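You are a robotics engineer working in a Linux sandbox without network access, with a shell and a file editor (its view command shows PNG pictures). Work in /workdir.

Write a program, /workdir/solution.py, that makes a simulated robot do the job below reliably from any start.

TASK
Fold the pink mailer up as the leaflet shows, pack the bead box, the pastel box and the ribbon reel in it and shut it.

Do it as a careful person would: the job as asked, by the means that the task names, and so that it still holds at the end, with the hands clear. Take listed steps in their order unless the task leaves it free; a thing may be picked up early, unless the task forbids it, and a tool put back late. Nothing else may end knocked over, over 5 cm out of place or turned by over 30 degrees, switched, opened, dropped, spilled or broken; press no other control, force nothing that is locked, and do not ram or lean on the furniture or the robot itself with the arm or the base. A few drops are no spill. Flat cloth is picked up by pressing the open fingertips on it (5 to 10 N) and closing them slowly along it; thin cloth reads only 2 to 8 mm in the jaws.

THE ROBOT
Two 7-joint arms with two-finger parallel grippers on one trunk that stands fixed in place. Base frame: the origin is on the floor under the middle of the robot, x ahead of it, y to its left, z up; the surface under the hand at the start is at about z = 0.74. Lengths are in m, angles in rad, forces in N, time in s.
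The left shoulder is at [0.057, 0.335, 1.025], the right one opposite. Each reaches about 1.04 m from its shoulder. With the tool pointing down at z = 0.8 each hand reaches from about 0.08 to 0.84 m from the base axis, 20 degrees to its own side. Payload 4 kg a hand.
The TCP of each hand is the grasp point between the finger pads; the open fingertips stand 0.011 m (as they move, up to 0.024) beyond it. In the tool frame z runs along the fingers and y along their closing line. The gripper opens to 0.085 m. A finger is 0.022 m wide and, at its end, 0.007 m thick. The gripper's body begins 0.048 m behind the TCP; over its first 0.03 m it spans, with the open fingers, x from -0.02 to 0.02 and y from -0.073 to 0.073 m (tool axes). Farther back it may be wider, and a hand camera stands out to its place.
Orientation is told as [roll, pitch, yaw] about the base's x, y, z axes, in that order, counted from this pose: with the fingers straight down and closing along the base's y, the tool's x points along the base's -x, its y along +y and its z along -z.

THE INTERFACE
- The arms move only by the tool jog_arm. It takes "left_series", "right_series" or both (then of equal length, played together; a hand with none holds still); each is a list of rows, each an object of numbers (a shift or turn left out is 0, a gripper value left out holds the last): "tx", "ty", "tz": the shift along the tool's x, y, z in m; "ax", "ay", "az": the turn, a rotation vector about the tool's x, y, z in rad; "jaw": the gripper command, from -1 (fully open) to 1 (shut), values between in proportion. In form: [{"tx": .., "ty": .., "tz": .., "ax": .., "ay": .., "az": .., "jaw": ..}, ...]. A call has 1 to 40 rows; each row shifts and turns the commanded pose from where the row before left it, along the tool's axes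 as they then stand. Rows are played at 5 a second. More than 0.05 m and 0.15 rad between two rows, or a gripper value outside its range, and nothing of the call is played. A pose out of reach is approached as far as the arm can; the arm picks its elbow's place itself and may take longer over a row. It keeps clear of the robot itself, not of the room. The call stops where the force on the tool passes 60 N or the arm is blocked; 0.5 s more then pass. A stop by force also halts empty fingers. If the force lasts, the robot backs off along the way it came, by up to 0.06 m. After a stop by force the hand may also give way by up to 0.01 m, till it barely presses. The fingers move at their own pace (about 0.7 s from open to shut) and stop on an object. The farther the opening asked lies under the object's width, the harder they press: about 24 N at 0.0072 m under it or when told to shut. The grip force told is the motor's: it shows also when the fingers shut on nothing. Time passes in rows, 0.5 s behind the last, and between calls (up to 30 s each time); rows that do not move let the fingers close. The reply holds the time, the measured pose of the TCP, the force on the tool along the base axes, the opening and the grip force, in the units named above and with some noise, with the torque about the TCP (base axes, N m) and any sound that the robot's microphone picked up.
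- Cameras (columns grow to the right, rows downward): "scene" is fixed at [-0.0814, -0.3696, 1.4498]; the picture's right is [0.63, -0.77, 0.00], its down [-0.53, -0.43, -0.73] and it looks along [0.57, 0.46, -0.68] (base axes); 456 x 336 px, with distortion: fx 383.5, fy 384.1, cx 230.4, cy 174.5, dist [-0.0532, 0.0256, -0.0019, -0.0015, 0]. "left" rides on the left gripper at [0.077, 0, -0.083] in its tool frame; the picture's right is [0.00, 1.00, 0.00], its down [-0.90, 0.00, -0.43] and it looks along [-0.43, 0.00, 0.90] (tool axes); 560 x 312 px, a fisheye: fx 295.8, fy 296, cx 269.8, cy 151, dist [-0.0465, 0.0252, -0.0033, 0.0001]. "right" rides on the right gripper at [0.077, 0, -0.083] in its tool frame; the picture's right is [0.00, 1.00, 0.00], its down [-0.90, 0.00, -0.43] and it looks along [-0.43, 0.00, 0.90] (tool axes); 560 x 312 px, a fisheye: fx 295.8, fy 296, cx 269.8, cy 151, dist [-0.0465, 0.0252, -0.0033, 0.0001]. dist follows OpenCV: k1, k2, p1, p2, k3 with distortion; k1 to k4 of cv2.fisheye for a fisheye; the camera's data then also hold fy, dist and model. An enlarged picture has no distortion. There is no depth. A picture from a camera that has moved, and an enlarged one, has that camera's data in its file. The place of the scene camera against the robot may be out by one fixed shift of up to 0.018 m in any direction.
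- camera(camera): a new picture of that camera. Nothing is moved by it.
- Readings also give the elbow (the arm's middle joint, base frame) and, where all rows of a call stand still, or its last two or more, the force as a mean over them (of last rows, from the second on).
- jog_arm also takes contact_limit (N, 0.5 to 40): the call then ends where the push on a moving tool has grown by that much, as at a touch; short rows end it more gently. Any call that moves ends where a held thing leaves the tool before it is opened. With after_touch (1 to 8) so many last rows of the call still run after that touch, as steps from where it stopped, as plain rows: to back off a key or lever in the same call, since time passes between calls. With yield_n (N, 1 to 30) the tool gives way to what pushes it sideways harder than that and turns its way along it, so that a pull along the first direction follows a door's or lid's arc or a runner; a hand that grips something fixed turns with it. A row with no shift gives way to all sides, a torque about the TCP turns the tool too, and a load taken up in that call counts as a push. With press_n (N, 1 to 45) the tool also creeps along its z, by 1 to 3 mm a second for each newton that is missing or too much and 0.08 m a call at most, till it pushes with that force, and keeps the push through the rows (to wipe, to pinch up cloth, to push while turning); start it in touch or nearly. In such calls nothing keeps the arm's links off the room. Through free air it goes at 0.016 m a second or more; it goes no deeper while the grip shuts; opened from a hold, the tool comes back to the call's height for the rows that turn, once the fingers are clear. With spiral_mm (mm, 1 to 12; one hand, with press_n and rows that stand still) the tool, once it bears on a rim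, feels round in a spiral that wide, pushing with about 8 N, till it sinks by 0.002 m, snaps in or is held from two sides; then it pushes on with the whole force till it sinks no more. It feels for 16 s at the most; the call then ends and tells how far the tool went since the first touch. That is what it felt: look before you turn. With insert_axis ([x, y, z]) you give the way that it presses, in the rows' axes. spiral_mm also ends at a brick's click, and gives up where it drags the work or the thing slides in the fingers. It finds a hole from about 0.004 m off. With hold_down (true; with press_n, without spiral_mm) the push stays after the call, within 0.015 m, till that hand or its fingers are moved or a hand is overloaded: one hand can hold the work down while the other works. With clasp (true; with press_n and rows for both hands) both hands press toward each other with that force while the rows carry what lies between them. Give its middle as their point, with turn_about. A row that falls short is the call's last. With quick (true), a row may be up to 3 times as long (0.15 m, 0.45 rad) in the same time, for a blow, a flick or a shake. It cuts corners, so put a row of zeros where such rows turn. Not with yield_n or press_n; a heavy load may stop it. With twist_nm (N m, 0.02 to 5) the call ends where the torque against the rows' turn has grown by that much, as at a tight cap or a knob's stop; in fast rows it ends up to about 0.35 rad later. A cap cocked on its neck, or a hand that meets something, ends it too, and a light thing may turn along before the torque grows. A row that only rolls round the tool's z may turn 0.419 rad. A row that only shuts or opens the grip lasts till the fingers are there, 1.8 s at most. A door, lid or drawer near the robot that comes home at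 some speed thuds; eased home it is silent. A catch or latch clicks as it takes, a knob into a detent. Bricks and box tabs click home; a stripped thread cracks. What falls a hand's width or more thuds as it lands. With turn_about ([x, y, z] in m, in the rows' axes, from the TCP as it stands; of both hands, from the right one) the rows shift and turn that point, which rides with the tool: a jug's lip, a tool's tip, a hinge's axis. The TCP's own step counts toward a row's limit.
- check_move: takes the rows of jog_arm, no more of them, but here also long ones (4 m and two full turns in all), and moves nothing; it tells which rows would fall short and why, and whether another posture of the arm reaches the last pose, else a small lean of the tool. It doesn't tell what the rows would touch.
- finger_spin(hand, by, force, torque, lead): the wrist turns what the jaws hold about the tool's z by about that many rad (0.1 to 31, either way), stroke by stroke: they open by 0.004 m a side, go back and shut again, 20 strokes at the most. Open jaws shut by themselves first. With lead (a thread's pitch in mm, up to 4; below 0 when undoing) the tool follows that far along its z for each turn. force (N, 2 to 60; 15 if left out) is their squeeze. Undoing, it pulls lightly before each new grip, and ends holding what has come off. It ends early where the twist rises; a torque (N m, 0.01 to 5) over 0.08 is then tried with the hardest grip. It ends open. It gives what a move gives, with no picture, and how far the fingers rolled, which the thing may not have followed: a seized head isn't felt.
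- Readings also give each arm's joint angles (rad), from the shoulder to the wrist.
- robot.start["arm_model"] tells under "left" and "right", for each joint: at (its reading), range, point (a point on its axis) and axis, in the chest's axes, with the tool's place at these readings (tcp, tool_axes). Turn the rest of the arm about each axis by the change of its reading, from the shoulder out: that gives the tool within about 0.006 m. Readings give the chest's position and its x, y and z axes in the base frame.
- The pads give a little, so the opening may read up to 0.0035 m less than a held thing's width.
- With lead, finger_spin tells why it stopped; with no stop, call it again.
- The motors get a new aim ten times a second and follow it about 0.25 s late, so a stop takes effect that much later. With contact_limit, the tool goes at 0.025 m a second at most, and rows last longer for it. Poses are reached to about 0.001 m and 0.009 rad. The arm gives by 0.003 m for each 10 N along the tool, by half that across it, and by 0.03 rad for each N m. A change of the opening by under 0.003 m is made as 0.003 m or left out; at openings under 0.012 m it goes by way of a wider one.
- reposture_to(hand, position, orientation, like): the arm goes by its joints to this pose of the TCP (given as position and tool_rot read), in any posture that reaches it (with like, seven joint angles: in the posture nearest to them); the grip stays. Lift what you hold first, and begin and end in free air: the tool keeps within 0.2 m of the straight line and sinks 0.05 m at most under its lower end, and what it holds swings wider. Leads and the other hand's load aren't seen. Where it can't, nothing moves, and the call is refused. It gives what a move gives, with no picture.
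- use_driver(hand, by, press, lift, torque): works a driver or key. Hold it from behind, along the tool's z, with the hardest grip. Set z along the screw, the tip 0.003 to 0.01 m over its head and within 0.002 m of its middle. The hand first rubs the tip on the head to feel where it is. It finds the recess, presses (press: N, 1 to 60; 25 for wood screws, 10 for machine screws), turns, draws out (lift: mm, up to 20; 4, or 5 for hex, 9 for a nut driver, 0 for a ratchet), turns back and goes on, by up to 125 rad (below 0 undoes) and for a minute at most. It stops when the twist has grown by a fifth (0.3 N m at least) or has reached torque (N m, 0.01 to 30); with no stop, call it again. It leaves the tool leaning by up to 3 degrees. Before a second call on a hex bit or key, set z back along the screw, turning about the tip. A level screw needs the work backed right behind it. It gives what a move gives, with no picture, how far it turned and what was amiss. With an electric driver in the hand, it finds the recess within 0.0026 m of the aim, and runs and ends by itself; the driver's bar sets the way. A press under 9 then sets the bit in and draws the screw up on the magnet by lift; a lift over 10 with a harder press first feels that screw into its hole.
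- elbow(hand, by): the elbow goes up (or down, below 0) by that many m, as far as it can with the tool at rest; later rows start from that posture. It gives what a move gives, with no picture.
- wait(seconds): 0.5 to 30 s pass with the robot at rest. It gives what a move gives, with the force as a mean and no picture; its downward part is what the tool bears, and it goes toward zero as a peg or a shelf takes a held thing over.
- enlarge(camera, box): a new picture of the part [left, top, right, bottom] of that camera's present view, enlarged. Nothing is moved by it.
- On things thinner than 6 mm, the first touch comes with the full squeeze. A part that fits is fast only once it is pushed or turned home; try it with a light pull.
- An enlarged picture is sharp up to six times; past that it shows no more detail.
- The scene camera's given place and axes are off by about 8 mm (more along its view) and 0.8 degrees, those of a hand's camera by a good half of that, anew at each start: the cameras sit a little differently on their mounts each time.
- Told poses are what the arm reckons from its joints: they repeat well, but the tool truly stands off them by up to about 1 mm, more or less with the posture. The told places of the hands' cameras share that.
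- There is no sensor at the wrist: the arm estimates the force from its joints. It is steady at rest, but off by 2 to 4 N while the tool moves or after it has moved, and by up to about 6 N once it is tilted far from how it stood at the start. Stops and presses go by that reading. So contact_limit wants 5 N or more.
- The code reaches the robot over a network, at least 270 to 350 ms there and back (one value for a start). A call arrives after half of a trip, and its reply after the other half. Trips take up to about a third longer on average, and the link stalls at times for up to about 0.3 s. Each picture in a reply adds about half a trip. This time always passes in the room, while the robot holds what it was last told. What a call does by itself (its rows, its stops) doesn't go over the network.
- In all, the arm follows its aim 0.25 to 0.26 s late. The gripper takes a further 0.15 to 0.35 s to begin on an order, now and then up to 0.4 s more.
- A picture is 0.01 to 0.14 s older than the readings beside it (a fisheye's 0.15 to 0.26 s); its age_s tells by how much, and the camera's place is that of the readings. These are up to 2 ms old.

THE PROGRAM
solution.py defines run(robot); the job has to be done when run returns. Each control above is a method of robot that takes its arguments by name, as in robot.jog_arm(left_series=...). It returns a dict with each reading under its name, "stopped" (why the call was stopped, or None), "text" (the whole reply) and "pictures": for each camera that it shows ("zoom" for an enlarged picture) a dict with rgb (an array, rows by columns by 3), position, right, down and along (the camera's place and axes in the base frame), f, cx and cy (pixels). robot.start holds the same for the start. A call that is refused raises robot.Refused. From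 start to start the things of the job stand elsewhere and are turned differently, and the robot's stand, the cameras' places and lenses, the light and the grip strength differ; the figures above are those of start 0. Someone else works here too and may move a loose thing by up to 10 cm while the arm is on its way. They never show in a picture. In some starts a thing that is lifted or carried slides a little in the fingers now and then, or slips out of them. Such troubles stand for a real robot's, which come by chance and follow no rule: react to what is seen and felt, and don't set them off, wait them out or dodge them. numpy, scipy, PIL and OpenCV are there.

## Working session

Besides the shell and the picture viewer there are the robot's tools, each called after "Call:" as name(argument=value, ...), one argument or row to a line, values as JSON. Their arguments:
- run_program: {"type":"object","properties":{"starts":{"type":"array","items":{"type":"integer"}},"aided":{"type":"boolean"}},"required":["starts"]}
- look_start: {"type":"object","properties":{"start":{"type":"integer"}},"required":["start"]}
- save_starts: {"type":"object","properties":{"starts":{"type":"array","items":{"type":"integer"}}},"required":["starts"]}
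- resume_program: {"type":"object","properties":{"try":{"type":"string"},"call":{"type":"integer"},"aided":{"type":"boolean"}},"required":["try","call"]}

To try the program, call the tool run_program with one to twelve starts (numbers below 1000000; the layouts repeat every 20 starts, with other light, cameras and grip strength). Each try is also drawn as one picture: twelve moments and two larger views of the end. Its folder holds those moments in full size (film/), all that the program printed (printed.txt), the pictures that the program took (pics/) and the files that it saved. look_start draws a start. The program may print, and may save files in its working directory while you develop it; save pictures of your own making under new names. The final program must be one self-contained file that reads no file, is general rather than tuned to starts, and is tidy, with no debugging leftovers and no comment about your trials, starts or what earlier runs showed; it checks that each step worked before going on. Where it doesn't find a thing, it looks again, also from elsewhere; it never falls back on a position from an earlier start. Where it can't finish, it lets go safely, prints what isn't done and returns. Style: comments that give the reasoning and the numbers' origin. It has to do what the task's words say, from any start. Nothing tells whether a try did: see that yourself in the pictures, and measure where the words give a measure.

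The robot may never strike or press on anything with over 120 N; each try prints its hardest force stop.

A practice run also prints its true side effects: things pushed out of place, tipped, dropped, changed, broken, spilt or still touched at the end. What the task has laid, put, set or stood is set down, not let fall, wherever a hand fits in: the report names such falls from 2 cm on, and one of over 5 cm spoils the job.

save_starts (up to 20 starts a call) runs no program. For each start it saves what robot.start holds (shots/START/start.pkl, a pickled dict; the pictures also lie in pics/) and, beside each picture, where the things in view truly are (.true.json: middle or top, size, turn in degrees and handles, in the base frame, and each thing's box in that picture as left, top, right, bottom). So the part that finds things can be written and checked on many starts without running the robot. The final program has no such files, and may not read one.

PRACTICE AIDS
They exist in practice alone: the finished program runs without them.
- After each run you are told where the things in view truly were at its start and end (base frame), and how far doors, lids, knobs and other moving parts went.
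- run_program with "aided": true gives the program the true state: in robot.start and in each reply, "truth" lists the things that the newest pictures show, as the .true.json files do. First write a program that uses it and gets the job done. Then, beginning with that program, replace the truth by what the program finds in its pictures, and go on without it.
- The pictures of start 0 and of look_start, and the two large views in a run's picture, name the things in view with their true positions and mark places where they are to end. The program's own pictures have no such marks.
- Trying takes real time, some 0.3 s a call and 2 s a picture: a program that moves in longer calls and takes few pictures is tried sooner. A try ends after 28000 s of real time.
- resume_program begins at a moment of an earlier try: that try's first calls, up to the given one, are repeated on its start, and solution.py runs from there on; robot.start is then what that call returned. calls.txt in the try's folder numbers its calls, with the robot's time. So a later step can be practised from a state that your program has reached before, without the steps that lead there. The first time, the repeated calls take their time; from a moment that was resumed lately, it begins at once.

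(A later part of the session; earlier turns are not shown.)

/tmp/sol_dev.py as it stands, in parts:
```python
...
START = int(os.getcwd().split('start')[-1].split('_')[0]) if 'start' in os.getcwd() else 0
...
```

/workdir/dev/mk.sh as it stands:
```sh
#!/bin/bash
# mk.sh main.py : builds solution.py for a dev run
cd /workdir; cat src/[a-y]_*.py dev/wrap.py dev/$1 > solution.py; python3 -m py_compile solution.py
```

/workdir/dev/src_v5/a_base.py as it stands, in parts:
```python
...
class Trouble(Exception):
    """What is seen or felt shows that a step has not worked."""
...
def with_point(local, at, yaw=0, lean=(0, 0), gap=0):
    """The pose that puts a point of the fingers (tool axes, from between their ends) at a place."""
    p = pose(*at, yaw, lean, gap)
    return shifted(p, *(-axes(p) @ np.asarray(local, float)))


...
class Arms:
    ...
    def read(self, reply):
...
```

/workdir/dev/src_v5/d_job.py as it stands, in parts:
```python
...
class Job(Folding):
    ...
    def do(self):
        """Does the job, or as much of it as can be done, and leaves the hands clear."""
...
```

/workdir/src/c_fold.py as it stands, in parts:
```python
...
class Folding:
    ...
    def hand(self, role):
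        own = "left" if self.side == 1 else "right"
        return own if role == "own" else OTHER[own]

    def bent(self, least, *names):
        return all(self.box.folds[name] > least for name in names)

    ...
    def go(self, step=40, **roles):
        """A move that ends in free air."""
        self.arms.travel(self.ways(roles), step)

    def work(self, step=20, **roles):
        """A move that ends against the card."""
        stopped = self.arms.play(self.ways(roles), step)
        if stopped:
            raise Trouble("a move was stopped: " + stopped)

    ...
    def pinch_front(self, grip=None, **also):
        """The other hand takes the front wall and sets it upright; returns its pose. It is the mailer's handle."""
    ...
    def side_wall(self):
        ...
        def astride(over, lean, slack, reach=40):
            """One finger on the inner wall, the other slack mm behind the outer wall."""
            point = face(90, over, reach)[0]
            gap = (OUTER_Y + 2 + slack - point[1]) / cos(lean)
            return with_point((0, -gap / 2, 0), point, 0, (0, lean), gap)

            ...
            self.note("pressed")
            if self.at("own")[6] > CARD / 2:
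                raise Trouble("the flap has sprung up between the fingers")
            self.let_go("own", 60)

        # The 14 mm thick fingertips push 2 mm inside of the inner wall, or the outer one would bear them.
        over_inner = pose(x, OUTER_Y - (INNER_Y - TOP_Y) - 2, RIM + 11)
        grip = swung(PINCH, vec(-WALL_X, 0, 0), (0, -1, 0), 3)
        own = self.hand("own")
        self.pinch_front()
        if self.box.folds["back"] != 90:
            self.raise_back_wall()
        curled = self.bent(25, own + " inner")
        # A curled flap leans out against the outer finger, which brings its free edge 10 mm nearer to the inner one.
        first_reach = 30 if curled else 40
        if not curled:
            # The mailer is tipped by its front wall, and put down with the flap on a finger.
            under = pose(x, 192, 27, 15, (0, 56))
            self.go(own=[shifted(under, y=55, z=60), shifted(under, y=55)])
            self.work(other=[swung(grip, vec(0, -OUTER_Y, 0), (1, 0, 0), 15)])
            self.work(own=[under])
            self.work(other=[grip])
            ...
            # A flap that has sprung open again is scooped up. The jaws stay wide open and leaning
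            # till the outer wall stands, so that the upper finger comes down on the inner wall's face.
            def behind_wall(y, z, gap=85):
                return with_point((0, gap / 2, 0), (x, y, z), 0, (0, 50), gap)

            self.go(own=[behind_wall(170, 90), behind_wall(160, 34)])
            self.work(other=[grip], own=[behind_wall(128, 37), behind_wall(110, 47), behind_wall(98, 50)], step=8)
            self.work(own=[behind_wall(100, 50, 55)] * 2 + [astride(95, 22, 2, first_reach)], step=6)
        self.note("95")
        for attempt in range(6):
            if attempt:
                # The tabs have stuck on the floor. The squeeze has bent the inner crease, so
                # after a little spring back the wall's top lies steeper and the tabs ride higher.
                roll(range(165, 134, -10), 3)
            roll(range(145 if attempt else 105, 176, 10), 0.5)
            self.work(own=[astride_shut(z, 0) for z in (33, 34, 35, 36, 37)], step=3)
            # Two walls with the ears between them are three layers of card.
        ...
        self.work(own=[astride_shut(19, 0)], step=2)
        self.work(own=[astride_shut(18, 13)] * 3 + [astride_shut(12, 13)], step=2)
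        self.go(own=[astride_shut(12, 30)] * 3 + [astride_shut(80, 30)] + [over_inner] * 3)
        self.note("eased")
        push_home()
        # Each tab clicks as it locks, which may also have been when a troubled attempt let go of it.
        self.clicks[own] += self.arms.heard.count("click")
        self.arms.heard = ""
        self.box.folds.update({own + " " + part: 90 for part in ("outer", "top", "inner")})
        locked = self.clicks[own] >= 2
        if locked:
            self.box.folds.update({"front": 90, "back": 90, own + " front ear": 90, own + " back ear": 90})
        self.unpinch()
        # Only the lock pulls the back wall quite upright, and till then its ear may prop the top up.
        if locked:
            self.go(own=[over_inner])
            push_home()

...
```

```bash
cd /workdir; python3 - <<'E'
p='src/c_fold.py'; s=open(p).read()
s=s.replace('''        curled = self.bent(25, own + " inner")
''','''        # From above, the three creases' sum is seen better than any one of them.
        curled = sum(self.box.folds[name] for name in flap) > 80
''')
s=s.replace('''        own = self.hand("own")
        self.pinch_front()
        if self.box.folds["back"] != 90:''','''        own = self.hand("own")
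        flap = [own + part for part in (" outer", " top", " inner")]
        self.pinch_front()
        if self.box.folds["back"] != 90:''')
s=s.replace('''        self.box.folds.update({own + " " + part: 90 for part in ("outer", "top", "inner")})
''','''        self.box.folds.update(dict.fromkeys(flap, 90))
''')
old=s[s.index("            def behind_wall(y, z, gap=85):"):s.index('        self.note("95")')]
new='''            def behind_wall(y, z, lean=60, gap=85):
                return with_point((0, gap / 2, 0), (x, y, z), 0, (0, lean), gap)

            self.go(own=[behind_wall(200, 110), behind_wall(200, 62), behind_wall(153, 34)])
            self.work(other=[grip], own=[behind_wall(128, 37), behind_wall(110, 47), behind_wall(98, 51)], step=8)
            self.work(own=[behind_wall(100, 50, 50, 55)] * 2 + [astride(95, 22, 2, first_reach)], step=6)
'''
s=s.replace(old,new)
open(p,'w').write(s)
E
cat > dev/m8.py <<'E'
AT = '95' if START in (351, 333, 322, 323, 324, 329) else 'shut gap'
class T(Dev):
    spoiled = set()
    def note(self, tag, **k):
        super().note(tag, **k)
        if tag.startswith(AT) and self.side not in self.spoiled:
            self.spoiled.add(self.side)
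            raise Trouble('forced at ' + tag)
    def steps(self):
        return (s for k, s in zip(range(6), super().steps()))
def run(robot): T(robot).do()
E
bash dev/mk.sh m8.py; sed -n '/def side_wall/,/def take/p' src/c_fold.py
```

```text
    def side_wall(self):
        """Raises a side flap, rolls it over the ears and locks its two tabs in the floor's slots."""
        x = -8

        def face(outer, over, reach=40):
            """A point on the inner wall, when top and inner wall together are turned by over."""
            folds = {"left outer": outer, "left top": min(over, 90), "left inner": max(over - 90, 0)}
            return outer_face("left inner", x, INNER_Y + reach, folds)

        def astride(over, lean, slack, reach=40):
            """One finger on the inner wall, the other slack mm behind the outer wall."""
            point = face(90, over, reach)[0]
            gap = (OUTER_Y + 2 + slack - point[1]) / cos(lean)
            return with_point((0, -gap / 2, 0), point, 0, (0, lean), gap)

        def astride_shut(z, gap):
            return pose(x, 90, z, gap=gap)

        def roll(angles, slack):
            """The jaws lag behind the hand, so they go step by step.

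            The tabs would strike the floor short of their slots, so over the last 30 degrees the
            fingers rise and drag the inner wall up with them.
            """
            for a in angles:
                reach = ramp(a, (95, 145, 175), (first_reach, 48, 32))
                self.work(own=[astride(a, ramp(a, (95, 165), (20, 2)), slack, reach)] * 2, step=3)
                # Tabs that stick on the floor keep the jaws only 8 mm wider than told.
                if self.at("own")[6] > self.aim("own")[6] + 13:
                    raise Trouble("the inner wall is caught by its edge")

        def push_home():
            self.arms.feel(own, self.box.base(shifted(over_inner, z=-22), self.side), 15)
            self.note("pressed")
            if self.at("own")[6] > CARD / 2:
                raise Trouble("the flap has sprung up between the fingers")
            self.let_go("own", 60)

        # The 14 mm thick fingertips push 2 mm inside of the inner wall, or the outer one would bear them.
        over_inner = pose(x, OUTER_Y - (INNER_Y - TOP_Y) - 2, RIM + 11)
        grip = swung(PINCH, vec(-WALL_X, 0, 0), (0, -1, 0), 3)
        own = self.hand("own")
        flap = [own + part for part in (" outer", " top", " inner")]
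        self.pinch_front()
        if self.box.folds["back"] != 90:
            self.raise_back_wall()
        # From above, the three creases' sum is seen better than any one of them.
        curled = sum(self.box.folds[name] for name in flap) > 80
        # A curled flap leans out against the outer finger, which brings its free edge 10 mm nearer to the inner one.
        first_reach = 30 if curled else 40
        if not curled:
            # The mailer is tipped by its front wall, and put down with the flap on a finger.
            under = pose(x, 192, 27, 15, (0, 56))
            self.go(own=[shifted(under, y=55, z=60), shifted(under, y=55)])
            self.work(other=[swung(grip, vec(0, -OUTER_Y, 0), (1, 0, 0), 15)])
            self.work(own=[under])
            self.work(other=[grip])
            self.note("under")
            # Set down as it was taken up, the mailer pushes back with a few newtons only.
            if self.arms.force[self.hand("other")][2] > 12:
                raise Trouble("the front wall has turned in the fingers")
            self.work(own=[touching(*face(a, 0), 15 - a / 6, (0, ramp(a, (30, 60, 90), (56, 52, 40)))) for a in range(30, 91, 10)], step=15)
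            self.work(own=[touching(*face(90, a), 0, (0, 40 - a / 4)) for a in (10, 20, 30, 40)], step=8)
            self.work(own=[astride(55, 26, 8)] * 3 + [astride(a, 22, s) for a, s in ((65, 10), (75, 9), (85, 6), (95, 2))], step=6)
        else:
            # A flap that has sprung open again is scooped up. The jaws stay wide open and leaning
            # till the outer wall stands, so that the upper finger comes down on the inner wall's face.
            def behind_wall(y, z, lean=60, gap=85):
                return with_point((0, gap / 2, 0), (x, y, z), 0, (0, lean), gap)

            self.go(own=[behind_wall(200, 110), behind_wall(200, 62), behind_wall(153, 34)])
            self.work(other=[grip], own=[behind_wall(128, 37), behind_wall(110, 47), behind_wall(98, 51)], step=8)
            self.work(own=[behind_wall(100, 50, 50, 55)] * 2 + [astride(95, 22, 2, first_reach)], step=6)
        self.note("95")
        for attempt in range(6):
            if attempt:
                # The tabs have stuck on the floor. The squeeze has bent the inner crease, so
                # after a little spring back the wall's top lies steeper and the tabs ride higher.
                roll(range(165, 134, -10), 3)
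            roll(range(145 if attempt else 105, 176, 10), 0.5)
            self.work(own=[astride_shut(z, 0) for z in (33, 34, 35, 36, 37)], step=3)
            # Two walls with the ears between them are three layers of card.
            layers = self.at("own")[6] / CARD
            self.note("shut gap %.1f" % self.at("own")[6])
            if layers < 2.4:
                raise Trouble("the two walls are not both between the fingers")
            if layers < 3.7:
                break
        # Shut, they drag the tabs down into the slots; a push from above on the inner wall drives them home.
        self.work(own=[astride_shut(28, 0)], step=2)
        self.work(own=[astride_shut(19, 0)], step=2)
        self.work(own=[astride_shut(18, 13)] * 3 + [astride_shut(12, 13)], step=2)
        self.go(own=[astride_shut(12, 30)] * 3 + [astride_shut(80, 30)] + [over_inner] * 3)
        self.note("eased")
        push_home()
        # Each tab clicks as it locks, which may also have been when a troubled attempt let go of it.
        self.clicks[own] += self.arms.heard.count("click")
        self.arms.heard = ""
        self.box.folds.update(dict.fromkeys(flap, 90))
        locked = self.clicks[own] >= 2
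        if locked:
            self.box.folds.update({"front": 90, "back": 90, own + " front ear": 90, own + " back ear": 90})
        self.unpinch()
        # Only the lock pulls the back wall quite upright, and till then its ear may prop the top up.
        if locked:
            self.go(own=[over_inner])
            push_home()

    def take(self, good, grip):
```

Call:
run_program(
  starts=[351,333,322,323,321,332,426,335],
  aided=true,
)

```text
start 351: the program ran to its end; ended at 647 s after 267 calls; force stops 0; side effects: none; picture: runs/060_start351/film.png
truly, at the start (base frame, m): pink mailer middle [0.406, 0.041, 0.741], turned -82.0 degrees; bead box middle [0.427, -0.313, 0.749], turned 42.0 degrees; pink mailer inside top [0.41, 0.041, 0.743], turned -82.0 degrees; pastel box middle [0.556, 0.334, 0.748], turned -3.0 degrees; ribbon reel middle [0.589, -0.267, 0.749], turned 51.0 degrees; pink mailer left back ear middle [0.479, 0.168, 0.741], turned to 0.0 degrees (shut 90.0, open 0.0); pink mailer right inner wall middle [0.431, -0.152, 0.741], turned to 0.0 degrees (shut 90.0, open 0.0); pink mailer left lid wing middle [0.57, 0.169, 0.741], turned to 0.0 degrees (shut 90.0, open 0.0); pink mailer right wall top middle [0.427, -0.118, 0.741], turned to 0.0 degrees (shut 90.0, open 0.0); pink mailer left inner wall middle [0.38, 0.233, 0.741], turned to 0.0 degrees (shut 90.0, open 0.0); pink mailer left wall top middle [0.385, 0.199, 0.741], turned to 0.0 degrees (shut 90.0, open 0.0); pink mailer left outer wall middle [0.389, 0.165, 0.741], turned to -0.0 degrees (shut 90.0, open 0.0); pink mailer right outer wall middle [0.422, -0.083, 0.741], turned to -0.0 degrees (shut 90.0, open 0.0); pink mailer right front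 ear middle [0.332, -0.086, 0.741], turned to -0.0 degrees (shut 90.0, open 0.0); pink mailer right back ear middle [0.509, -0.063, 0.741], turned to 0.0 degrees (shut 90.0, open 0.0); pink mailer back wall middle [0.495, 0.053, 0.741], turned to -0.0 degrees (shut 90.0, open 0.0)
truly, at the end (base frame, m): pink mailer middle [0.454, 0.001, 0.741], turned -88.0 degrees; bead box middle [0.427, -0.313, 0.749], turned 42.0 degrees; pink mailer inside top [0.458, 0.001, 0.743], turned -88.0 degrees; pastel box middle [0.556, 0.334, 0.748], turned -3.0 degrees; ribbon reel middle [0.589, -0.267, 0.749], turned 51.0 degrees; pink mailer left lid wing middle [0.512, 0.108, 0.863], turned to 0.0 degrees (shut 90.0, open 0.0); pink mailer right lid wing middle [0.519, -0.103, 0.863], turned to -0.3 degrees (shut 90.0, open 0.0); pink mailer left wall top middle [0.451, 0.091, 0.804], turned to 92.9 degrees (shut 90.0, open 0.0); pink mailer right wall top middle [0.458, -0.09, 0.804], turned to 92.4 degrees (shut 90.0, open 0.0); pink mailer left outer wall middle [0.451, 0.094, 0.773], turned to 89.6 degrees (shut 90.0, open 0.0); pink mailer right outer wall middle [0.458, -0.093, 0.773], turned to 89.6 degrees (shut 90.0, open 0.0); pink mailer right front ear middle [0.424, -0.091, 0.772], turned to 89.5 degrees (shut 90.0, open 0.0); pink mailer left front ear middle [0.418, 0.089, 0.772], turned to 89.5 degrees (shut 90.0, open 0.0); pink mailer left inner wall middle [0.451, 0.087, 0.773], turned to 86.4 degrees (shut 90.0, open 0.0); pink mailer right inner wall middle [0.457, -0.086, 0.773], turned to 86.9 degrees (shut 90.0, open 0.0); pink mailer left back ear middle [0.484, 0.092, 0.772], turned to 89.5 degrees (shut 90.0, open 0.0)
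truly, parts that move: pink mailer left back ear turns from 90 (shut) to 0 (open) degrees: 0 at the start, -49.4 to 157.5 on the way, 89.5 at the end; pink mailer right inner wall turns from 90 (shut) to 0 (open) degrees: 0 at the start, 0 to 110.1 on the way, 86.9 at the end; pink mailer left lid wing turns from 90 (shut) to 0 (open) degrees: 0 at the start, 0 to 0 on the way, 0 at the end; pink mailer right wall top turns from 90 (shut) to 0 (open) degrees: 0 at the start, 0 to 99.4 on the way, 92.4 at the end; pink mailer left inner wall turns from 90 (shut) to 0 (open) degrees: 0 at the start, 0 to 109.2 on the way, 86.4 at the end; pink mailer left wall top turns from 90 (shut) to 0 (open) degrees: 0 at the start, 0 to 99.7 on the way, 92.9 at the end; pink mailer left outer wall turns from 90 (shut) to 0 (open) degrees: -0 at the start, -0 to 90.4 on the way, 89.6 at the end; pink mailer right outer wall turns from 90 (shut) to 0 (open) degrees: -0 at the start, -0.1 to 90.4 on the way, 89.6 at the end
Trouble with the right side wall: forced at 95.
Trouble with the right side wall: the inner wall is caught by its edge.
Trouble with the left side wall: forced at 95.
Trouble with the left side wall: the inner wall is caught by its edge.
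Trouble with the left side wall: the inner wall is caught by its edge.
Trouble with the left side wall: the inner wall is caught by its edge.
The mailer is folded, packed and shut.

start 333: the program ran to its end; ended at 773 s after 327 calls; force stops 0; side effects: none; picture: runs/060_start333/film.png
truly, at the start (base frame, m): pink mailer middle [0.444, 0.067, 0.741], turned -69.0 degrees; bead box middle [0.329, -0.151, 0.749], turned -99.0 degrees; pink mailer inside top [0.448, 0.068, 0.743], turned -69.0 degrees; pastel box middle [0.459, 0.401, 0.748], turned -64.0 degrees; ribbon reel middle [0.422, -0.186, 0.749], turned 74.0 degrees; pink mailer right inner wall middle [0.515, -0.114, 0.741], turned to 0.0 degrees (shut 90.0, open 0.0); pink mailer right wall top middle [0.503, -0.082, 0.741], turned to 0.0 degrees (shut 90.0, open 0.0); pink mailer left back ear middle [0.485, 0.208, 0.741], turned to 0.0 degrees (shut 90.0, open 0.0); pink mailer left lid wing middle [0.573, 0.231, 0.741], turned to 0.0 degrees (shut 90.0, open 0.0); pink mailer right outer wall middle [0.49, -0.049, 0.741], turned to -0.0 degrees (shut 90.0, open 0.0); pink mailer left outer wall middle [0.398, 0.183, 0.741], turned to -0.0 degrees (shut 90.0, open 0.0); pink mailer right front ear middle [0.404, -0.074, 0.741], turned to -0.0 degrees (shut 90.0, open 0.0); pink mailer left wall top middle [0.386, 0.216, 0.741], turned to 0.0 degrees (shut 90.0, open 0.0); pink mailer left inner wall middle [0.373, 0.248, 0.741], turned to 0.0 degrees (shut 90.0, open 0.0); pink mailer back wall middle [0.528, 0.1, 0.741], turned to -0.0 degrees (shut 90.0, open 0.0); pink mailer lid middle [0.611, 0.133, 0.741], turned to -0.0 degrees (shut 90.0, open 0.0)
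truly, at the end (base frame, m): pink mailer middle [0.461, 0.003, 0.741], turned -88.0 degrees; bead box middle [0.338, -0.269, 0.749], turned -129.0 degrees; pink mailer inside top [0.465, 0.003, 0.743], turned -88.0 degrees; pastel box middle [0.459, 0.401, 0.748], turned -64.0 degrees; ribbon reel middle [0.518, -0.273, 0.749], turned 75.0 degrees; pink mailer left lid wing middle [0.519, 0.11, 0.863], turned to 0.0 degrees (shut 90.0, open 0.0); pink mailer right lid wing middle [0.525, -0.1, 0.863], turned to -0.4 degrees (shut 90.0, open 0.0); pink mailer left wall top middle [0.458, 0.093, 0.804], turned to 92.9 degrees (shut 90.0, open 0.0); pink mailer right wall top middle [0.464, -0.087, 0.804], turned to 92.4 degrees (shut 90.0, open 0.0); pink mailer left outer wall middle [0.458, 0.097, 0.773], turned to 89.6 degrees (shut 90.0, open 0.0); pink mailer left front ear middle [0.425, 0.092, 0.772], turned to 89.5 degrees (shut 90.0, open 0.0); pink mailer right outer wall middle [0.464, -0.09, 0.773], turned to 89.6 degrees (shut 90.0, open 0.0); pink mailer right front ear middle [0.43, -0.088, 0.772], turned to 89.5 degrees (shut 90.0, open 0.0); pink mailer left inner wall middle [0.458, 0.089, 0.773], turned to 86.5 degrees (shut 90.0, open 0.0); pink mailer right inner wall middle [0.464, -0.083, 0.773], turned to 86.9 degrees (shut 90.0, open 0.0); pink mailer left back ear middle [0.491, 0.094, 0.772], turned to 89.5 degrees (shut 90.0, open 0.0)
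truly, parts that move: pink mailer right inner wall turns from 90 (shut) to 0 (open) degrees: 0 at the start, 0 to 109.7 on the way, 86.9 at the end; pink mailer right wall top turns from 90 (shut) to 0 (open) degrees: 0 at the start, 0 to 99.3 on the way, 92.4 at the end; pink mailer left back ear turns from 90 (shut) to 0 (open) degrees: 0 at the start, -48.6 to 159.6 on the way, 89.5 at the end; pink mailer left lid wing turns from 90 (shut) to 0 (open) degrees: 0 at the start, 0 to 0 on the way, 0 at the end; pink mailer right outer wall turns from 90 (shut) to 0 (open) degrees: -0 at the start, -0.1 to 90.4 on the way, 89.6 at the end; pink mailer left outer wall turns from 90 (shut) to 0 (open) degrees: -0 at the start, -0 to 90.4 on the way, 89.6 at the end; pink mailer right front ear turns from 90 (shut) to 0 (open) degrees: -0 at the start, -7 to 163.9 on the way, 89.5 at the end; pink mailer left wall top turns from 90 (shut) to 0 (open) degrees: 0 at the start, 0 to 99.8 on the way, 92.9 at the end
Trouble with the right side wall: forced at 95.
Trouble with the right side wall: the inner wall is caught by its edge.
Trouble with the right side wall: the inner wall is caught by its edge.
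Trouble with the right side wall: the inner wall is caught by its edge.
Trouble with the left side wall: forced at 95.
Trouble with the left side wall: the inner wall is caught by its edge.
Trouble with the left side wall: the inner wall is caught by its edge.
Trouble with the left side wall: the inner wall is caught by its edge.
The mailer is folded, packed and shut.

start 322: the program ran to its end; ended at 768 s after 318 calls; force stops 0; side effects: none; picture: runs/060_start322/film.png
truly, at the start (base frame, m): pink mailer middle [0.412, -0.027, 0.741], turned -113.0 degrees; bead box middle [0.516, -0.326, 0.749], turned 83.0 degrees; pink mailer inside top [0.416, -0.028, 0.743], turned -113.0 degrees; pastel box middle [0.51, 0.293, 0.748], turned 12.0 degrees; ribbon reel middle [0.436, -0.28, 0.749], turned -162.0 degrees; pink mailer left back ear middle [0.539, 0.046, 0.741], turned to 0.0 degrees (shut 90.0, open 0.0); pink mailer right lid wing middle [0.538, -0.193, 0.741], turned to 0.0 degrees (shut 90.0, open 0.0); pink mailer left wall top middle [0.473, 0.121, 0.741], turned to 0.0 degrees (shut 90.0, open 0.0); pink mailer left inner wall middle [0.486, 0.153, 0.741], turned to 0.0 degrees (shut 90.0, open 0.0); pink mailer left outer wall middle [0.46, 0.089, 0.741], turned to -0.0 degrees (shut 90.0, open 0.0); pink mailer right back ear middle [0.45, -0.168, 0.741], turned to 0.0 degrees (shut 90.0, open 0.0); pink mailer left lid wing middle [0.619, 0.002, 0.741], turned to 0.0 degrees (shut 90.0, open 0.0); pink mailer left front ear middle [0.374, 0.115, 0.741], turned to -0.0 degrees (shut 90.0, open 0.0); pink mailer right inner wall middle [0.337, -0.206, 0.741], turned to 0.0 degrees (shut 90.0, open 0.0); pink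 mailer back wall middle [0.496, -0.061, 0.741], turned to -0.0 degrees (shut 90.0, open 0.0); pink mailer right wall top middle [0.351, -0.174, 0.741], turned to 0.0 degrees (shut 90.0, open 0.0)
truly, at the end (base frame, m): pink mailer middle [0.453, -0.005, 0.741], turned -89.0 degrees; bead box middle [0.516, -0.326, 0.749], turned 83.0 degrees; pink mailer inside top [0.457, -0.005, 0.743], turned -89.0 degrees; pastel box middle [0.51, 0.293, 0.748], turned 12.0 degrees; ribbon reel middle [0.431, -0.324, 0.749], turned -162.0 degrees; pink mailer left lid wing middle [0.512, 0.101, 0.863], turned to 0.0 degrees (shut 90.0, open 0.0); pink mailer right lid wing middle [0.516, -0.109, 0.863], turned to -0.4 degrees (shut 90.0, open 0.0); pink mailer left wall top middle [0.452, 0.085, 0.804], turned to 93.5 degrees (shut 90.0, open 0.0); pink mailer right wall top middle [0.455, -0.095, 0.805], turned to 89.3 degrees (shut 90.0, open 0.0); pink mailer left outer wall middle [0.452, 0.088, 0.773], turned to 89.6 degrees (shut 90.0, open 0.0); pink mailer right outer wall middle [0.455, -0.099, 0.773], turned to 89.6 degrees (shut 90.0, open 0.0); pink mailer left front ear middle [0.418, 0.084, 0.772], turned to 89.5 degrees (shut 90.0, open 0.0); pink mailer right front ear middle [0.422, -0.096, 0.772], turned to 89.5 degrees (shut 90.0, open 0.0); pink mailer left inner wall middle [0.452, 0.081, 0.773], turned to 85.8 degrees (shut 90.0, open 0.0); pink mailer right inner wall middle [0.455, -0.091, 0.774], turned to 90.1 degrees (shut 90.0, open 0.0); pink mailer left back ear middle [0.485, 0.086, 0.772], turned to 89.5 degrees (shut 90.0, open 0.0)
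truly, parts that move: pink mailer left back ear turns from 90 (shut) to 0 (open) degrees: 0 at the start, -45.7 to 159.7 on the way, 89.5 at the end; pink mailer right lid wing turns from 90 (shut) to 0 (open) degrees: 0 at the start, -1 to 1.7 on the way, -0.4 at the end; pink mailer left wall top turns from 90 (shut) to 0 (open) degrees: 0 at the start, 0 to 99.8 on the way, 93.5 at the end; pink mailer left inner wall turns from 90 (shut) to 0 (open) degrees: 0 at the start, 0 to 110.2 on the way, 85.8 at the end; pink mailer left outer wall turns from 90 (shut) to 0 (open) degrees: -0 at the start, -0 to 90.4 on the way, 89.6 at the end; pink mailer right back ear turns from 90 (shut) to 0 (open) degrees: 0 at the start, -45.7 to 158.5 on the way, 89.5 at the end; pink mailer left lid wing turns from 90 (shut) to 0 (open) degrees: 0 at the start, 0 to 0 on the way, 0 at the end; pink mailer left front ear turns from 90 (shut) to 0 (open) degrees: -0 at the start, -9.3 to 164.7 on the way, 89.5 at the end
Trouble with the right side wall: forced at 95.
Trouble with the right side wall: the inner wall is caught by its edge.
Trouble with the right side wall: the inner wall is caught by its edge.
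Trouble with the right side wall: the inner wall is caught by its edge.
Trouble with the left side wall: forced at 95.
Trouble with the left side wall: the inner wall is caught by its edge.
Trouble with the left side wall: the inner wall is caught by its edge.
Trouble with the left side wall: the inner wall is caught by its edge.
The mailer is folded, packed and shut.

start 323: the program ran to its end; ended at 866 s after 358 calls; force stops 0; side effects: none; picture: runs/060_start323/film.png
truly, at the start (base frame, m): pink mailer middle [0.367, -0.047, 0.741], turned -91.0 degrees; bead box middle [0.429, -0.339, 0.749], turned -127.0 degrees; pink mailer inside top [0.371, -0.047, 0.743], turned -91.0 degrees; pastel box middle [0.508, 0.242, 0.748], turned 124.0 degrees; ribbon reel middle [0.54, -0.253, 0.749], turned -97.0 degrees; pink mailer right lid wing middle [0.545, -0.156, 0.741], turned to 0.0 degrees (shut 90.0, open 0.0); pink mailer right back ear middle [0.454, -0.165, 0.741], turned to 0.0 degrees (shut 90.0, open 0.0); pink mailer right inner wall middle [0.363, -0.241, 0.741], turned to 0.0 degrees (shut 90.0, open 0.0); pink mailer right wall top middle [0.364, -0.207, 0.741], turned to 0.0 degrees (shut 90.0, open 0.0); pink mailer left back ear middle [0.458, 0.067, 0.741], turned to 0.0 degrees (shut 90.0, open 0.0); pink mailer left wall top middle [0.37, 0.113, 0.741], turned to 0.0 degrees (shut 90.0, open 0.0); pink mailer left outer wall middle [0.369, 0.078, 0.741], turned to -0.0 degrees (shut 90.0, open 0.0); pink mailer right outer wall middle [0.365, -0.172, 0.741], turned to -0.0 degrees (shut 90.0, open 0.0); pink mailer left inner wall middle [0.371, 0.147, 0.741], turned to 0.0 degrees (shut 90.0, open 0.0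); pink mailer left lid wing middle [0.549, 0.055, 0.741], turned to 0.0 degrees (shut 90.0, open 0.0); owl wing middle [0.488, -0.565, 0.745], turned -76.0 degrees
truly, at the end (base frame, m): pink mailer middle [0.449, 0.002, 0.741], turned -89.0 degrees; bead box middle [0.429, -0.339, 0.749], turned -127.0 degrees; pink mailer inside top [0.453, 0.002, 0.743], turned -89.0 degrees; pastel box middle [0.528, 0.284, 0.748], turned 124.0 degrees; ribbon reel middle [0.54, -0.253, 0.749], turned -97.0 degrees; pink mailer left lid wing middle [0.508, 0.109, 0.863], turned to 0.7 degrees (shut 90.0, open 0.0); pink mailer right lid wing middle [0.514, -0.102, 0.863], turned to -0.4 degrees (shut 90.0, open 0.0); pink mailer left wall top middle [0.446, 0.134, 0.794], turned to 44.3 degrees (shut 90.0, open 0.0); pink mailer left inner wall middle [0.447, 0.105, 0.807], turned to 66.4 degrees (shut 90.0, open 0.0); pink mailer right wall top middle [0.451, -0.088, 0.804], turned to 92.1 degrees (shut 90.0, open 0.0); pink mailer left outer wall middle [0.447, 0.115, 0.766], turned to 51.0 degrees (shut 90.0, open 0.0); pink mailer left front ear middle [0.413, 0.093, 0.773], turned to 85.1 degrees (shut 90.0, open 0.0); pink mailer right front ear middle [0.417, -0.089, 0.773], turned to 89.5 degrees (shut 90.0, open 0.0); pink mailer right outer wall middle [0.451, -0.092, 0.773], turned to 89.6 degrees (shut 90.0, open 0.0); pink mailer right inner wall middle [0.451, -0.084, 0.773], turned to 87.3 degrees (shut 90.0, open 0.0); pink mailer left back ear middle [0.481, 0.094, 0.772], turned to 85.9 degrees (shut 90.0, open 0.0)
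truly, parts that move: pink mailer right lid wing turns from 90 (shut) to 0 (open) degrees: 0 at the start, -1.2 to 1.5 on the way, -0.4 at the end; pink mailer right back ear turns from 90 (shut) to 0 (open) degrees: 0 at the start, -49 to 159.8 on the way, 89.5 at the end; pink mailer right inner wall turns from 90 (shut) to 0 (open) degrees: 0 at the start, 0 to 109.2 on the way, 87.3 at the end; pink mailer right wall top turns from 90 (shut) to 0 (open) degrees: 0 at the start, 0 to 99.2 on the way, 92.1 at the end; pink mailer left back ear turns from 90 (shut) to 0 (open) degrees: 0 at the start, -49 to 158.3 on the way, 85.9 at the end; pink mailer left wall top turns from 90 (shut) to 0 (open) degrees: 0 at the start, 0 to 82.6 on the way, 44.3 at the end; pink mailer left outer wall turns from 90 (shut) to 0 (open) degrees: -0 at the start, -0 to 90.4 on the way, 51 at the end; pink mailer right outer wall turns from 90 (shut) to 0 (open) degrees: -0 at the start, -0.1 to 90.4 on the way, 89.6 at the end
Trouble with the back wall: the right hand has lost its hold.
Trouble with the right side wall: forced at 95.
Trouble with the right side wall: the inner wall is caught by its edge.
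Trouble with the left side wall: forced at 95.
Trouble with the left side wall: the inner wall is caught by its edge.
Giving up: there is no getting on with the left side wall.
Not done: the left side wall.

start 321: the program ran to its end; ended at 671 s after 296 calls; force stops 0; side effects: none; picture: runs/060_start321/film.png
truly, at the start (base frame, m): pink mailer middle [0.341, 0.018, 0.741], turned -92.0 degrees; bead box middle [0.488, -0.244, 0.749], turned -156.0 degrees; pink mailer inside top [0.345, 0.018, 0.743], turned -92.0 degrees; pastel box middle [0.445, 0.274, 0.748], turned -97.0 degrees; ribbon reel middle [0.58, -0.181, 0.749], turned 131.0 degrees; pink mailer left lid wing middle [0.524, 0.118, 0.741], turned to 0.0 degrees (shut 90.0, open 0.0); pink mailer left back ear middle [0.434, 0.132, 0.741], turned to 0.0 degrees (shut 90.0, open 0.0); pink mailer lid middle [0.521, 0.013, 0.741], turned to -0.0 degrees (shut 90.0, open 0.0); pink mailer left wall top middle [0.346, 0.178, 0.741], turned to 0.0 degrees (shut 90.0, open 0.0); pink mailer left outer wall middle [0.345, 0.143, 0.741], turned to -0.0 degrees (shut 90.0, open 0.0); pink mailer back wall middle [0.432, 0.015, 0.741], turned to -0.0 degrees (shut 90.0, open 0.0); pink mailer left inner wall middle [0.347, 0.212, 0.741], turned to 0.0 degrees (shut 90.0, open 0.0); pink mailer tuck flap middle [0.606, 0.011, 0.741], turned to -0.0 degrees (shut 90.0, open 0.0); pink mailer right lid wing middle [0.519, -0.092, 0.741], turned to 0.0 degrees (shut 90.0, open 0.0); pink mailer right back ear middle [0.427, -0.101, 0.741], turned to 0.0 degrees (shut 90.0, open 0.0); pink mailer right inner wall middle [0.336, -0.176, 0.741], turned to 0.0 degrees (shut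 90.0, open 0.0)
truly, at the end (base frame, m): pink mailer middle [0.463, 0.009, 0.741], turned -91.0 degrees; bead box middle [0.525, -0.268, 0.749], turned -126.0 degrees; pink mailer inside top [0.467, 0.009, 0.743], turned -91.0 degrees; pastel box middle [0.447, 0.34, 0.748], turned -67.0 degrees; ribbon reel middle [0.58, -0.181, 0.749], turned 131.0 degrees; pink mailer right lid wing middle [0.52, -0.097, 0.863], turned to 1.0 degrees (shut 90.0, open 0.0); pink mailer left lid wing middle [0.526, 0.113, 0.863], turned to 0.0 degrees (shut 90.0, open 0.0); pink mailer left wall top middle [0.465, 0.1, 0.804], turned to 92.9 degrees (shut 90.0, open 0.0); pink mailer right wall top middle [0.461, -0.081, 0.804], turned to 92.6 degrees (shut 90.0, open 0.0); pink mailer left outer wall middle [0.465, 0.103, 0.773], turned to 89.6 degrees (shut 90.0, open 0.0); pink mailer left front ear middle [0.432, 0.1, 0.772], turned to 89.5 degrees (shut 90.0, open 0.0); pink mailer right outer wall middle [0.461, -0.084, 0.773], turned to 89.6 degrees (shut 90.0, open 0.0); pink mailer right front ear middle [0.427, -0.08, 0.772], turned to 89.5 degrees (shut 90.0, open 0.0); pink mailer left inner wall middle [0.465, 0.096, 0.773], turned to 86.5 degrees (shut 90.0, open 0.0); pink mailer right inner wall middle [0.461, -0.077, 0.773], turned to 86.8 degrees (shut 90.0, open 0.0); pink mailer left back ear middle [0.498, 0.099, 0.772], turned to 89.5 degrees (shut 90.0, open 0.0)
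truly, parts that move: pink mailer left lid wing turns from 90 (shut) to 0 (open) degrees: 0 at the start, 0 to 0 on the way, 0 at the end; pink mailer left back ear turns from 90 (shut) to 0 (open) degrees: 0 at the start, -47.4 to 157.1 on the way, 89.5 at the end; pink mailer lid turns from 90 (shut) to 0 (open) degrees: -0 at the start, -0.1 to 9.6 on the way, 0.1 at the end; pink mailer left wall top turns from 90 (shut) to 0 (open) degrees: 0 at the start, 0 to 99.7 on the way, 92.9 at the end; pink mailer left outer wall turns from 90 (shut) to 0 (open) degrees: -0 at the start, -0 to 90.4 on the way, 89.6 at the end; pink mailer back wall turns from 90 (shut) to 0 (open) degrees: -0 at the start, -0 to 153.2 on the way, 89.2 at the end; pink mailer left inner wall turns from 90 (shut) to 0 (open) degrees: 0 at the start, 0 to 109.8 on the way, 86.5 at the end; pink mailer tuck flap turns from 90 (shut) to 0 (open) degrees: -0 at the start, -0 to 1.1 on the way, 0.8 at the end
Trouble with the right side wall: forced at shut gap 18.4.
Trouble with the left side wall: forced at shut gap 18.4.
The mailer is folded, packed and shut.

start 332: the program ran to its end; ended at 577 s after 241 calls; force stops 0; side effects: none; picture: runs/060_start332/film.png
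truly, at the start (base frame, m): pink mailer middle [0.457, -0.172, 0.741], turned -80.0 degrees; bead box middle [0.599, -0.382, 0.749], turned 111.0 degrees; pink mailer inside top [0.461, -0.171, 0.743], turned -80.0 degrees; pastel box middle [0.595, 0.198, 0.748], turned -72.0 degrees; ribbon reel middle [0.381, -0.402, 0.749], turned 52.0 degrees; pink mailer left wall top middle [0.43, -0.014, 0.741], turned to 0.0 degrees (shut 90.0, open 0.0); pink mailer left front ear middle [0.349, -0.072, 0.741], turned to -0.0 degrees (shut 90.0, open 0.0); pink mailer left inner wall middle [0.424, 0.02, 0.741], turned to 0.0 degrees (shut 90.0, open 0.0); pink mailer left outer wall middle [0.436, -0.048, 0.741], turned to -0.0 degrees (shut 90.0, open 0.0); pink mailer left back ear middle [0.525, -0.042, 0.741], turned to 0.0 degrees (shut 90.0, open 0.0); pink mailer front wall middle [0.368, -0.187, 0.741], turned to 0.0 degrees (shut 90.0, open 0.0); pink mailer right inner wall middle [0.49, -0.363, 0.741], turned to 0.0 degrees (shut 90.0, open 0.0); pink mailer back wall middle [0.546, -0.156, 0.741], turned to -0.0 degrees (shut 90.0, open 0.0); pink mailer right wall top middle [0.484, -0.329, 0.741], turned to 0.0 degrees (shut 90.0, open 0.0); pink mailer right front ear middle [0.389, -0.301, 0.741], turned to -0.0 degrees (shut 90.0, open 0.0); pink mailer left lid wing middle [0.616, -0.037, 0.741], turned to 0.0 degrees (shut 90.0, open 0.0)
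truly, at the end (base frame, m): pink mailer middle [0.473, -0.021, 0.741], turned -91.0 degrees; bead box middle [0.599, -0.382, 0.749], turned 111.0 degrees; pink mailer inside top [0.477, -0.021, 0.743], turned -91.0 degrees; pastel box middle [0.595, 0.198, 0.748], turned -72.0 degrees; ribbon reel middle [0.381, -0.402, 0.749], turned 52.0 degrees; pink mailer right lid wing middle [0.533, -0.127, 0.863], turned to 0.9 degrees (shut 90.0, open 0.0); pink mailer left lid wing middle [0.535, 0.084, 0.863], turned to 0.0 degrees (shut 90.0, open 0.0); pink mailer right wall top middle [0.473, -0.111, 0.805], turned to 90.0 degrees (shut 90.0, open 0.0); pink mailer left wall top middle [0.474, 0.069, 0.804], turned to 92.8 degrees (shut 90.0, open 0.0); pink mailer right outer wall middle [0.472, -0.114, 0.773], turned to 89.6 degrees (shut 90.0, open 0.0); pink mailer left outer wall middle [0.474, 0.073, 0.773], turned to 89.6 degrees (shut 90.0, open 0.0); pink mailer left front ear middle [0.441, 0.07, 0.772], turned to 89.5 degrees (shut 90.0, open 0.0); pink mailer right front ear middle [0.439, -0.111, 0.772], turned to 89.5 degrees (shut 90.0, open 0.0); pink mailer right inner wall middle [0.473, -0.107, 0.774], turned to 89.4 degrees (shut 90.0, open 0.0); pink mailer left inner wall middle [0.474, 0.065, 0.773], turned to 86.5 degrees (shut 90.0, open 0.0); pink mailer left back ear middle [0.507, 0.069, 0.772], turned to 89.5 degrees (shut 90.0, open 0.0)
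truly, parts that move: pink mailer left wall top turns from 90 (shut) to 0 (open) degrees: 0 at the start, 0 to 99.4 on the way, 92.8 at the end; pink mailer left front ear turns from 90 (shut) to 0 (open) degrees: -0 at the start, -7.5 to 164.8 on the way, 89.5 at the end; pink mailer left inner wall turns from 90 (shut) to 0 (open) degrees: 0 at the start, 0 to 110.4 on the way, 86.5 at the end; pink mailer left outer wall turns from 90 (shut) to 0 (open) degrees: -0 at the start, -0 to 90.4 on the way, 89.6 at the end; pink mailer left back ear turns from 90 (shut) to 0 (open) degrees: 0 at the start, -40.7 to 158.3 on the way, 89.5 at the end; pink mailer front wall turns from 90 (shut) to 0 (open) degrees: 0 at the start, 0 to 138.5 on the way, 89.2 at the end; pink mailer right inner wall turns from 90 (shut) to 0 (open) degrees: 0 at the start, 0 to 109.8 on the way, 89.4 at the end; pink mailer back wall turns from 90 (shut) to 0 (open) degrees: -0 at the start, -0 to 151.6 on the way, 89.2 at the end
Trouble with the right side wall: forced at shut gap 18.3.
Trouble with the left side wall: forced at shut gap 18.3.
The mailer is folded, packed and shut.

start 426: the program ran to its end; ended at 605 s after 254 calls; force stops 0; side effects: none; picture: runs/060_start426/film.png
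truly, at the start (base frame, m): pink mailer middle [0.312, -0.087, 0.741], turned -97.0 degrees; bead box middle [0.577, -0.339, 0.749], turned -51.0 degrees; pink mailer inside top [0.316, -0.087, 0.743], turned -97.0 degrees; pastel box middle [0.614, 0.185, 0.748], turned 133.0 degrees; ribbon reel middle [0.435, -0.324, 0.749], turned -86.0 degrees; pink mailer left lid wing middle [0.504, -0.005, 0.741], turned to 0.0 degrees (shut 90.0, open 0.0); pink mailer right lid wing middle [0.477, -0.214, 0.741], turned to 0.0 degrees (shut 90.0, open 0.0); pink mailer left back ear middle [0.415, 0.017, 0.741], turned to 0.0 degrees (shut 90.0, open 0.0); pink mailer right back ear middle [0.386, -0.213, 0.741], turned to 0.0 degrees (shut 90.0, open 0.0); pink mailer left inner wall middle [0.337, 0.106, 0.741], turned to 0.0 degrees (shut 90.0, open 0.0); pink mailer left wall top middle [0.332, 0.072, 0.741], turned to 0.0 degrees (shut 90.0, open 0.0); pink mailer lid middle [0.49, -0.109, 0.741], turned to -0.0 degrees (shut 90.0, open 0.0); pink mailer left outer wall middle [0.328, 0.037, 0.741], turned to -0.0 degrees (shut 90.0, open 0.0); pink mailer tuck flap middle [0.574, -0.12, 0.741], turned to -0.0 degrees (shut 90.0, open 0.0); owl wing middle [0.488, -0.615, 0.745], turned -76.0 degrees; pink mailer back wall middle [0.402, -0.098, 0.741], turned to -0.0 degrees (shut 90.0, open 0.0)
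truly, at the end (base frame, m): pink mailer middle [0.456, -0.008, 0.741], turned -89.0 degrees; bead box middle [0.577, -0.339, 0.749], turned -51.0 degrees; pink mailer inside top [0.46, -0.008, 0.743], turned -89.0 degrees; pastel box middle [0.616, 0.2, 0.748], turned 103.0 degrees; ribbon reel middle [0.435, -0.324, 0.749], turned -86.0 degrees; pink mailer left lid wing middle [0.516, 0.098, 0.863], turned to 0.0 degrees (shut 90.0, open 0.0); pink mailer right lid wing middle [0.517, -0.113, 0.863], turned to 1.1 degrees (shut 90.0, open 0.0); pink mailer left wall top middle [0.455, 0.082, 0.804], turned to 92.4 degrees (shut 90.0, open 0.0); pink mailer right wall top middle [0.457, -0.099, 0.804], turned to 92.5 degrees (shut 90.0, open 0.0); pink mailer left outer wall middle [0.455, 0.085, 0.773], turned to 89.6 degrees (shut 90.0, open 0.0); pink mailer right outer wall middle [0.457, -0.102, 0.773], turned to 89.6 degrees (shut 90.0, open 0.0); pink mailer left front ear middle [0.422, 0.081, 0.772], turned to 89.5 degrees (shut 90.0, open 0.0); pink mailer right front ear middle [0.424, -0.099, 0.772], turned to 89.5 degrees (shut 90.0, open 0.0); pink mailer left inner wall middle [0.455, 0.078, 0.773], turned to 86.9 degrees (shut 90.0, open 0.0); pink mailer right inner wall middle [0.457, -0.095, 0.773], turned to 86.9 degrees (shut 90.0, open 0.0); pink mailer left back ear middle [0.488, 0.082, 0.772], turned to 89.5 degrees (shut 90.0, open 0.0)
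truly, parts that move: pink mailer left lid wing turns from 90 (shut) to 0 (open) degrees: 0 at the start, 0 to 0 on the way, 0 at the end; pink mailer right lid wing turns from 90 (shut) to 0 (open) degrees: 0 at the start, 0 to 1.3 on the way, 1.1 at the end; pink mailer left back ear turns from 90 (shut) to 0 (open) degrees: 0 at the start, -44.3 to 157.4 on the way, 89.5 at the end; pink mailer right back ear turns from 90 (shut) to 0 (open) degrees: 0 at the start, -44.3 to 158.8 on the way, 89.5 at the end; pink mailer left inner wall turns from 90 (shut) to 0 (open) degrees: 0 at the start, 0 to 109.7 on the way, 86.9 at the end; pink mailer left wall top turns from 90 (shut) to 0 (open) degrees: 0 at the start, 0 to 99.5 on the way, 92.4 at the end; pink mailer lid turns from 90 (shut) to 0 (open) degrees: -0 at the start, -0.1 to 9.9 on the way, 0.1 at the end; pink mailer left outer wall turns from 90 (shut) to 0 (open) degrees: -0 at the start, -0 to 90.4 on the way, 89.6 at the end
Trouble with the right side wall: forced at shut gap 18.8.
Trouble with the left side wall: forced at shut gap 18.5.
The mailer is folded, packed and shut.

start 335: the program ran to its end; ended at 543 s after 221 calls; force stops 0; side effects: none; picture: runs/060_start335/film.png
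truly, at the start (base frame, m): pink mailer middle [0.326, -0.025, 0.741], turned -97.0 degrees; bead box middle [0.565, -0.234, 0.749], turned -108.0 degrees; pink mailer inside top [0.33, -0.025, 0.743], turned -97.0 degrees; pastel box middle [0.485, 0.323, 0.748], turned -178.0 degrees; ribbon reel middle [0.354, -0.315, 0.749], turned -51.0 degrees; pink mailer left back ear middle [0.429, 0.079, 0.741], turned to 0.0 degrees (shut 90.0, open 0.0); pink mailer left lid wing middle [0.518, 0.057, 0.741], turned to 0.0 degrees (shut 90.0, open 0.0); pink mailer left outer wall middle [0.342, 0.099, 0.741], turned to -0.0 degrees (shut 90.0, open 0.0); pink mailer left wall top middle [0.346, 0.134, 0.741], turned to 0.0 degrees (shut 90.0, open 0.0); pink mailer left inner wall middle [0.35, 0.168, 0.741], turned to 0.0 degrees (shut 90.0, open 0.0); pink mailer back wall middle [0.416, -0.036, 0.741], turned to -0.0 degrees (shut 90.0, open 0.0); pink mailer lid middle [0.504, -0.047, 0.741], turned to -0.0 degrees (shut 90.0, open 0.0); pink mailer right lid wing middle [0.492, -0.152, 0.741], turned to 0.0 degrees (shut 90.0, open 0.0); pink mailer right back ear middle [0.4, -0.151, 0.741], turned to 0.0 degrees (shut 90.0, open 0.0); pink mailer left front ear middle [0.252, 0.102, 0.741], turned to -0.0 degrees (shut 90.0, open 0.0); pink mailer tuck flap middle [0.589, -0.058, 0.741], turned to -0.0 degrees (shut 90.0, open 0.0)
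truly, at the end (base frame, m): pink mailer middle [0.461, -0.002, 0.741], turned -91.0 degrees; bead box middle [0.565, -0.234, 0.749], turned -108.0 degrees; pink mailer inside top [0.465, -0.002, 0.743], turned -91.0 degrees; pastel box middle [0.485, 0.323, 0.748], turned -178.0 degrees; ribbon reel middle [0.354, -0.315, 0.749], turned -51.0 degrees; pink mailer right lid wing middle [0.52, -0.108, 0.863], turned to 0.7 degrees (shut 90.0, open 0.0); pink mailer left lid wing middle [0.522, 0.103, 0.863], turned to 0.1 degrees (shut 90.0, open 0.0); pink mailer left wall top middle [0.461, 0.088, 0.804], turned to 92.9 degrees (shut 90.0, open 0.0); pink mailer right wall top middle [0.46, -0.092, 0.804], turned to 93.0 degrees (shut 90.0, open 0.0); pink mailer left outer wall middle [0.462, 0.092, 0.773], turned to 89.6 degrees (shut 90.0, open 0.0); pink mailer right outer wall middle [0.46, -0.095, 0.773], turned to 89.6 degrees (shut 90.0, open 0.0); pink mailer left front ear middle [0.428, 0.089, 0.772], turned to 89.5 degrees (shut 90.0, open 0.0); pink mailer left inner wall middle [0.461, 0.085, 0.773], turned to 86.4 degrees (shut 90.0, open 0.0); pink mailer right inner wall middle [0.46, -0.088, 0.773], turned to 86.3 degrees (shut 90.0, open 0.0); pink mailer left back ear middle [0.495, 0.088, 0.772], turned to 89.5 degrees (shut 90.0, open 0.0); pink mailer tuck flap middle [0.522, -0.002, 0.947], turned to 0.8 degrees (shut 90.0, open 0.0)
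truly, parts that move: pink mailer left back ear turns from 90 (shut) to 0 (open) degrees: 0 at the start, -46.9 to 157.6 on the way, 89.5 at the end; pink mailer left lid wing turns from 90 (shut) to 0 (open) degrees: 0 at the start, 0 to 0.1 on the way, 0.1 at the end; pink mailer left outer wall turns from 90 (shut) to 0 (open) degrees: -0 at the start, -0 to 90.4 on the way, 89.6 at the end; pink mailer left wall top turns from 90 (shut) to 0 (open) degrees: 0 at the start, 0 to 99.6 on the way, 92.9 at the end; pink mailer left inner wall turns from 90 (shut) to 0 (open) degrees: 0 at the start, 0 to 110.1 on the way, 86.4 at the end; pink mailer back wall turns from 90 (shut) to 0 (open) degrees: -0 at the start, -0 to 153.1 on the way, 89.3 at the end; pink mailer lid turns from 90 (shut) to 0 (open) degrees: -0 at the start, -0.1 to 9.8 on the way, 0.1 at the end; pink mailer right lid wing turns from 90 (shut) to 0 (open) degrees: 0 at the start, 0 to 3.3 on the way, 0.7 at the end
Trouble with the right side wall: forced at shut gap 9.9.
Trouble with the left side wall: forced at shut gap 15.2.
The mailer is folded, packed and shut.
```

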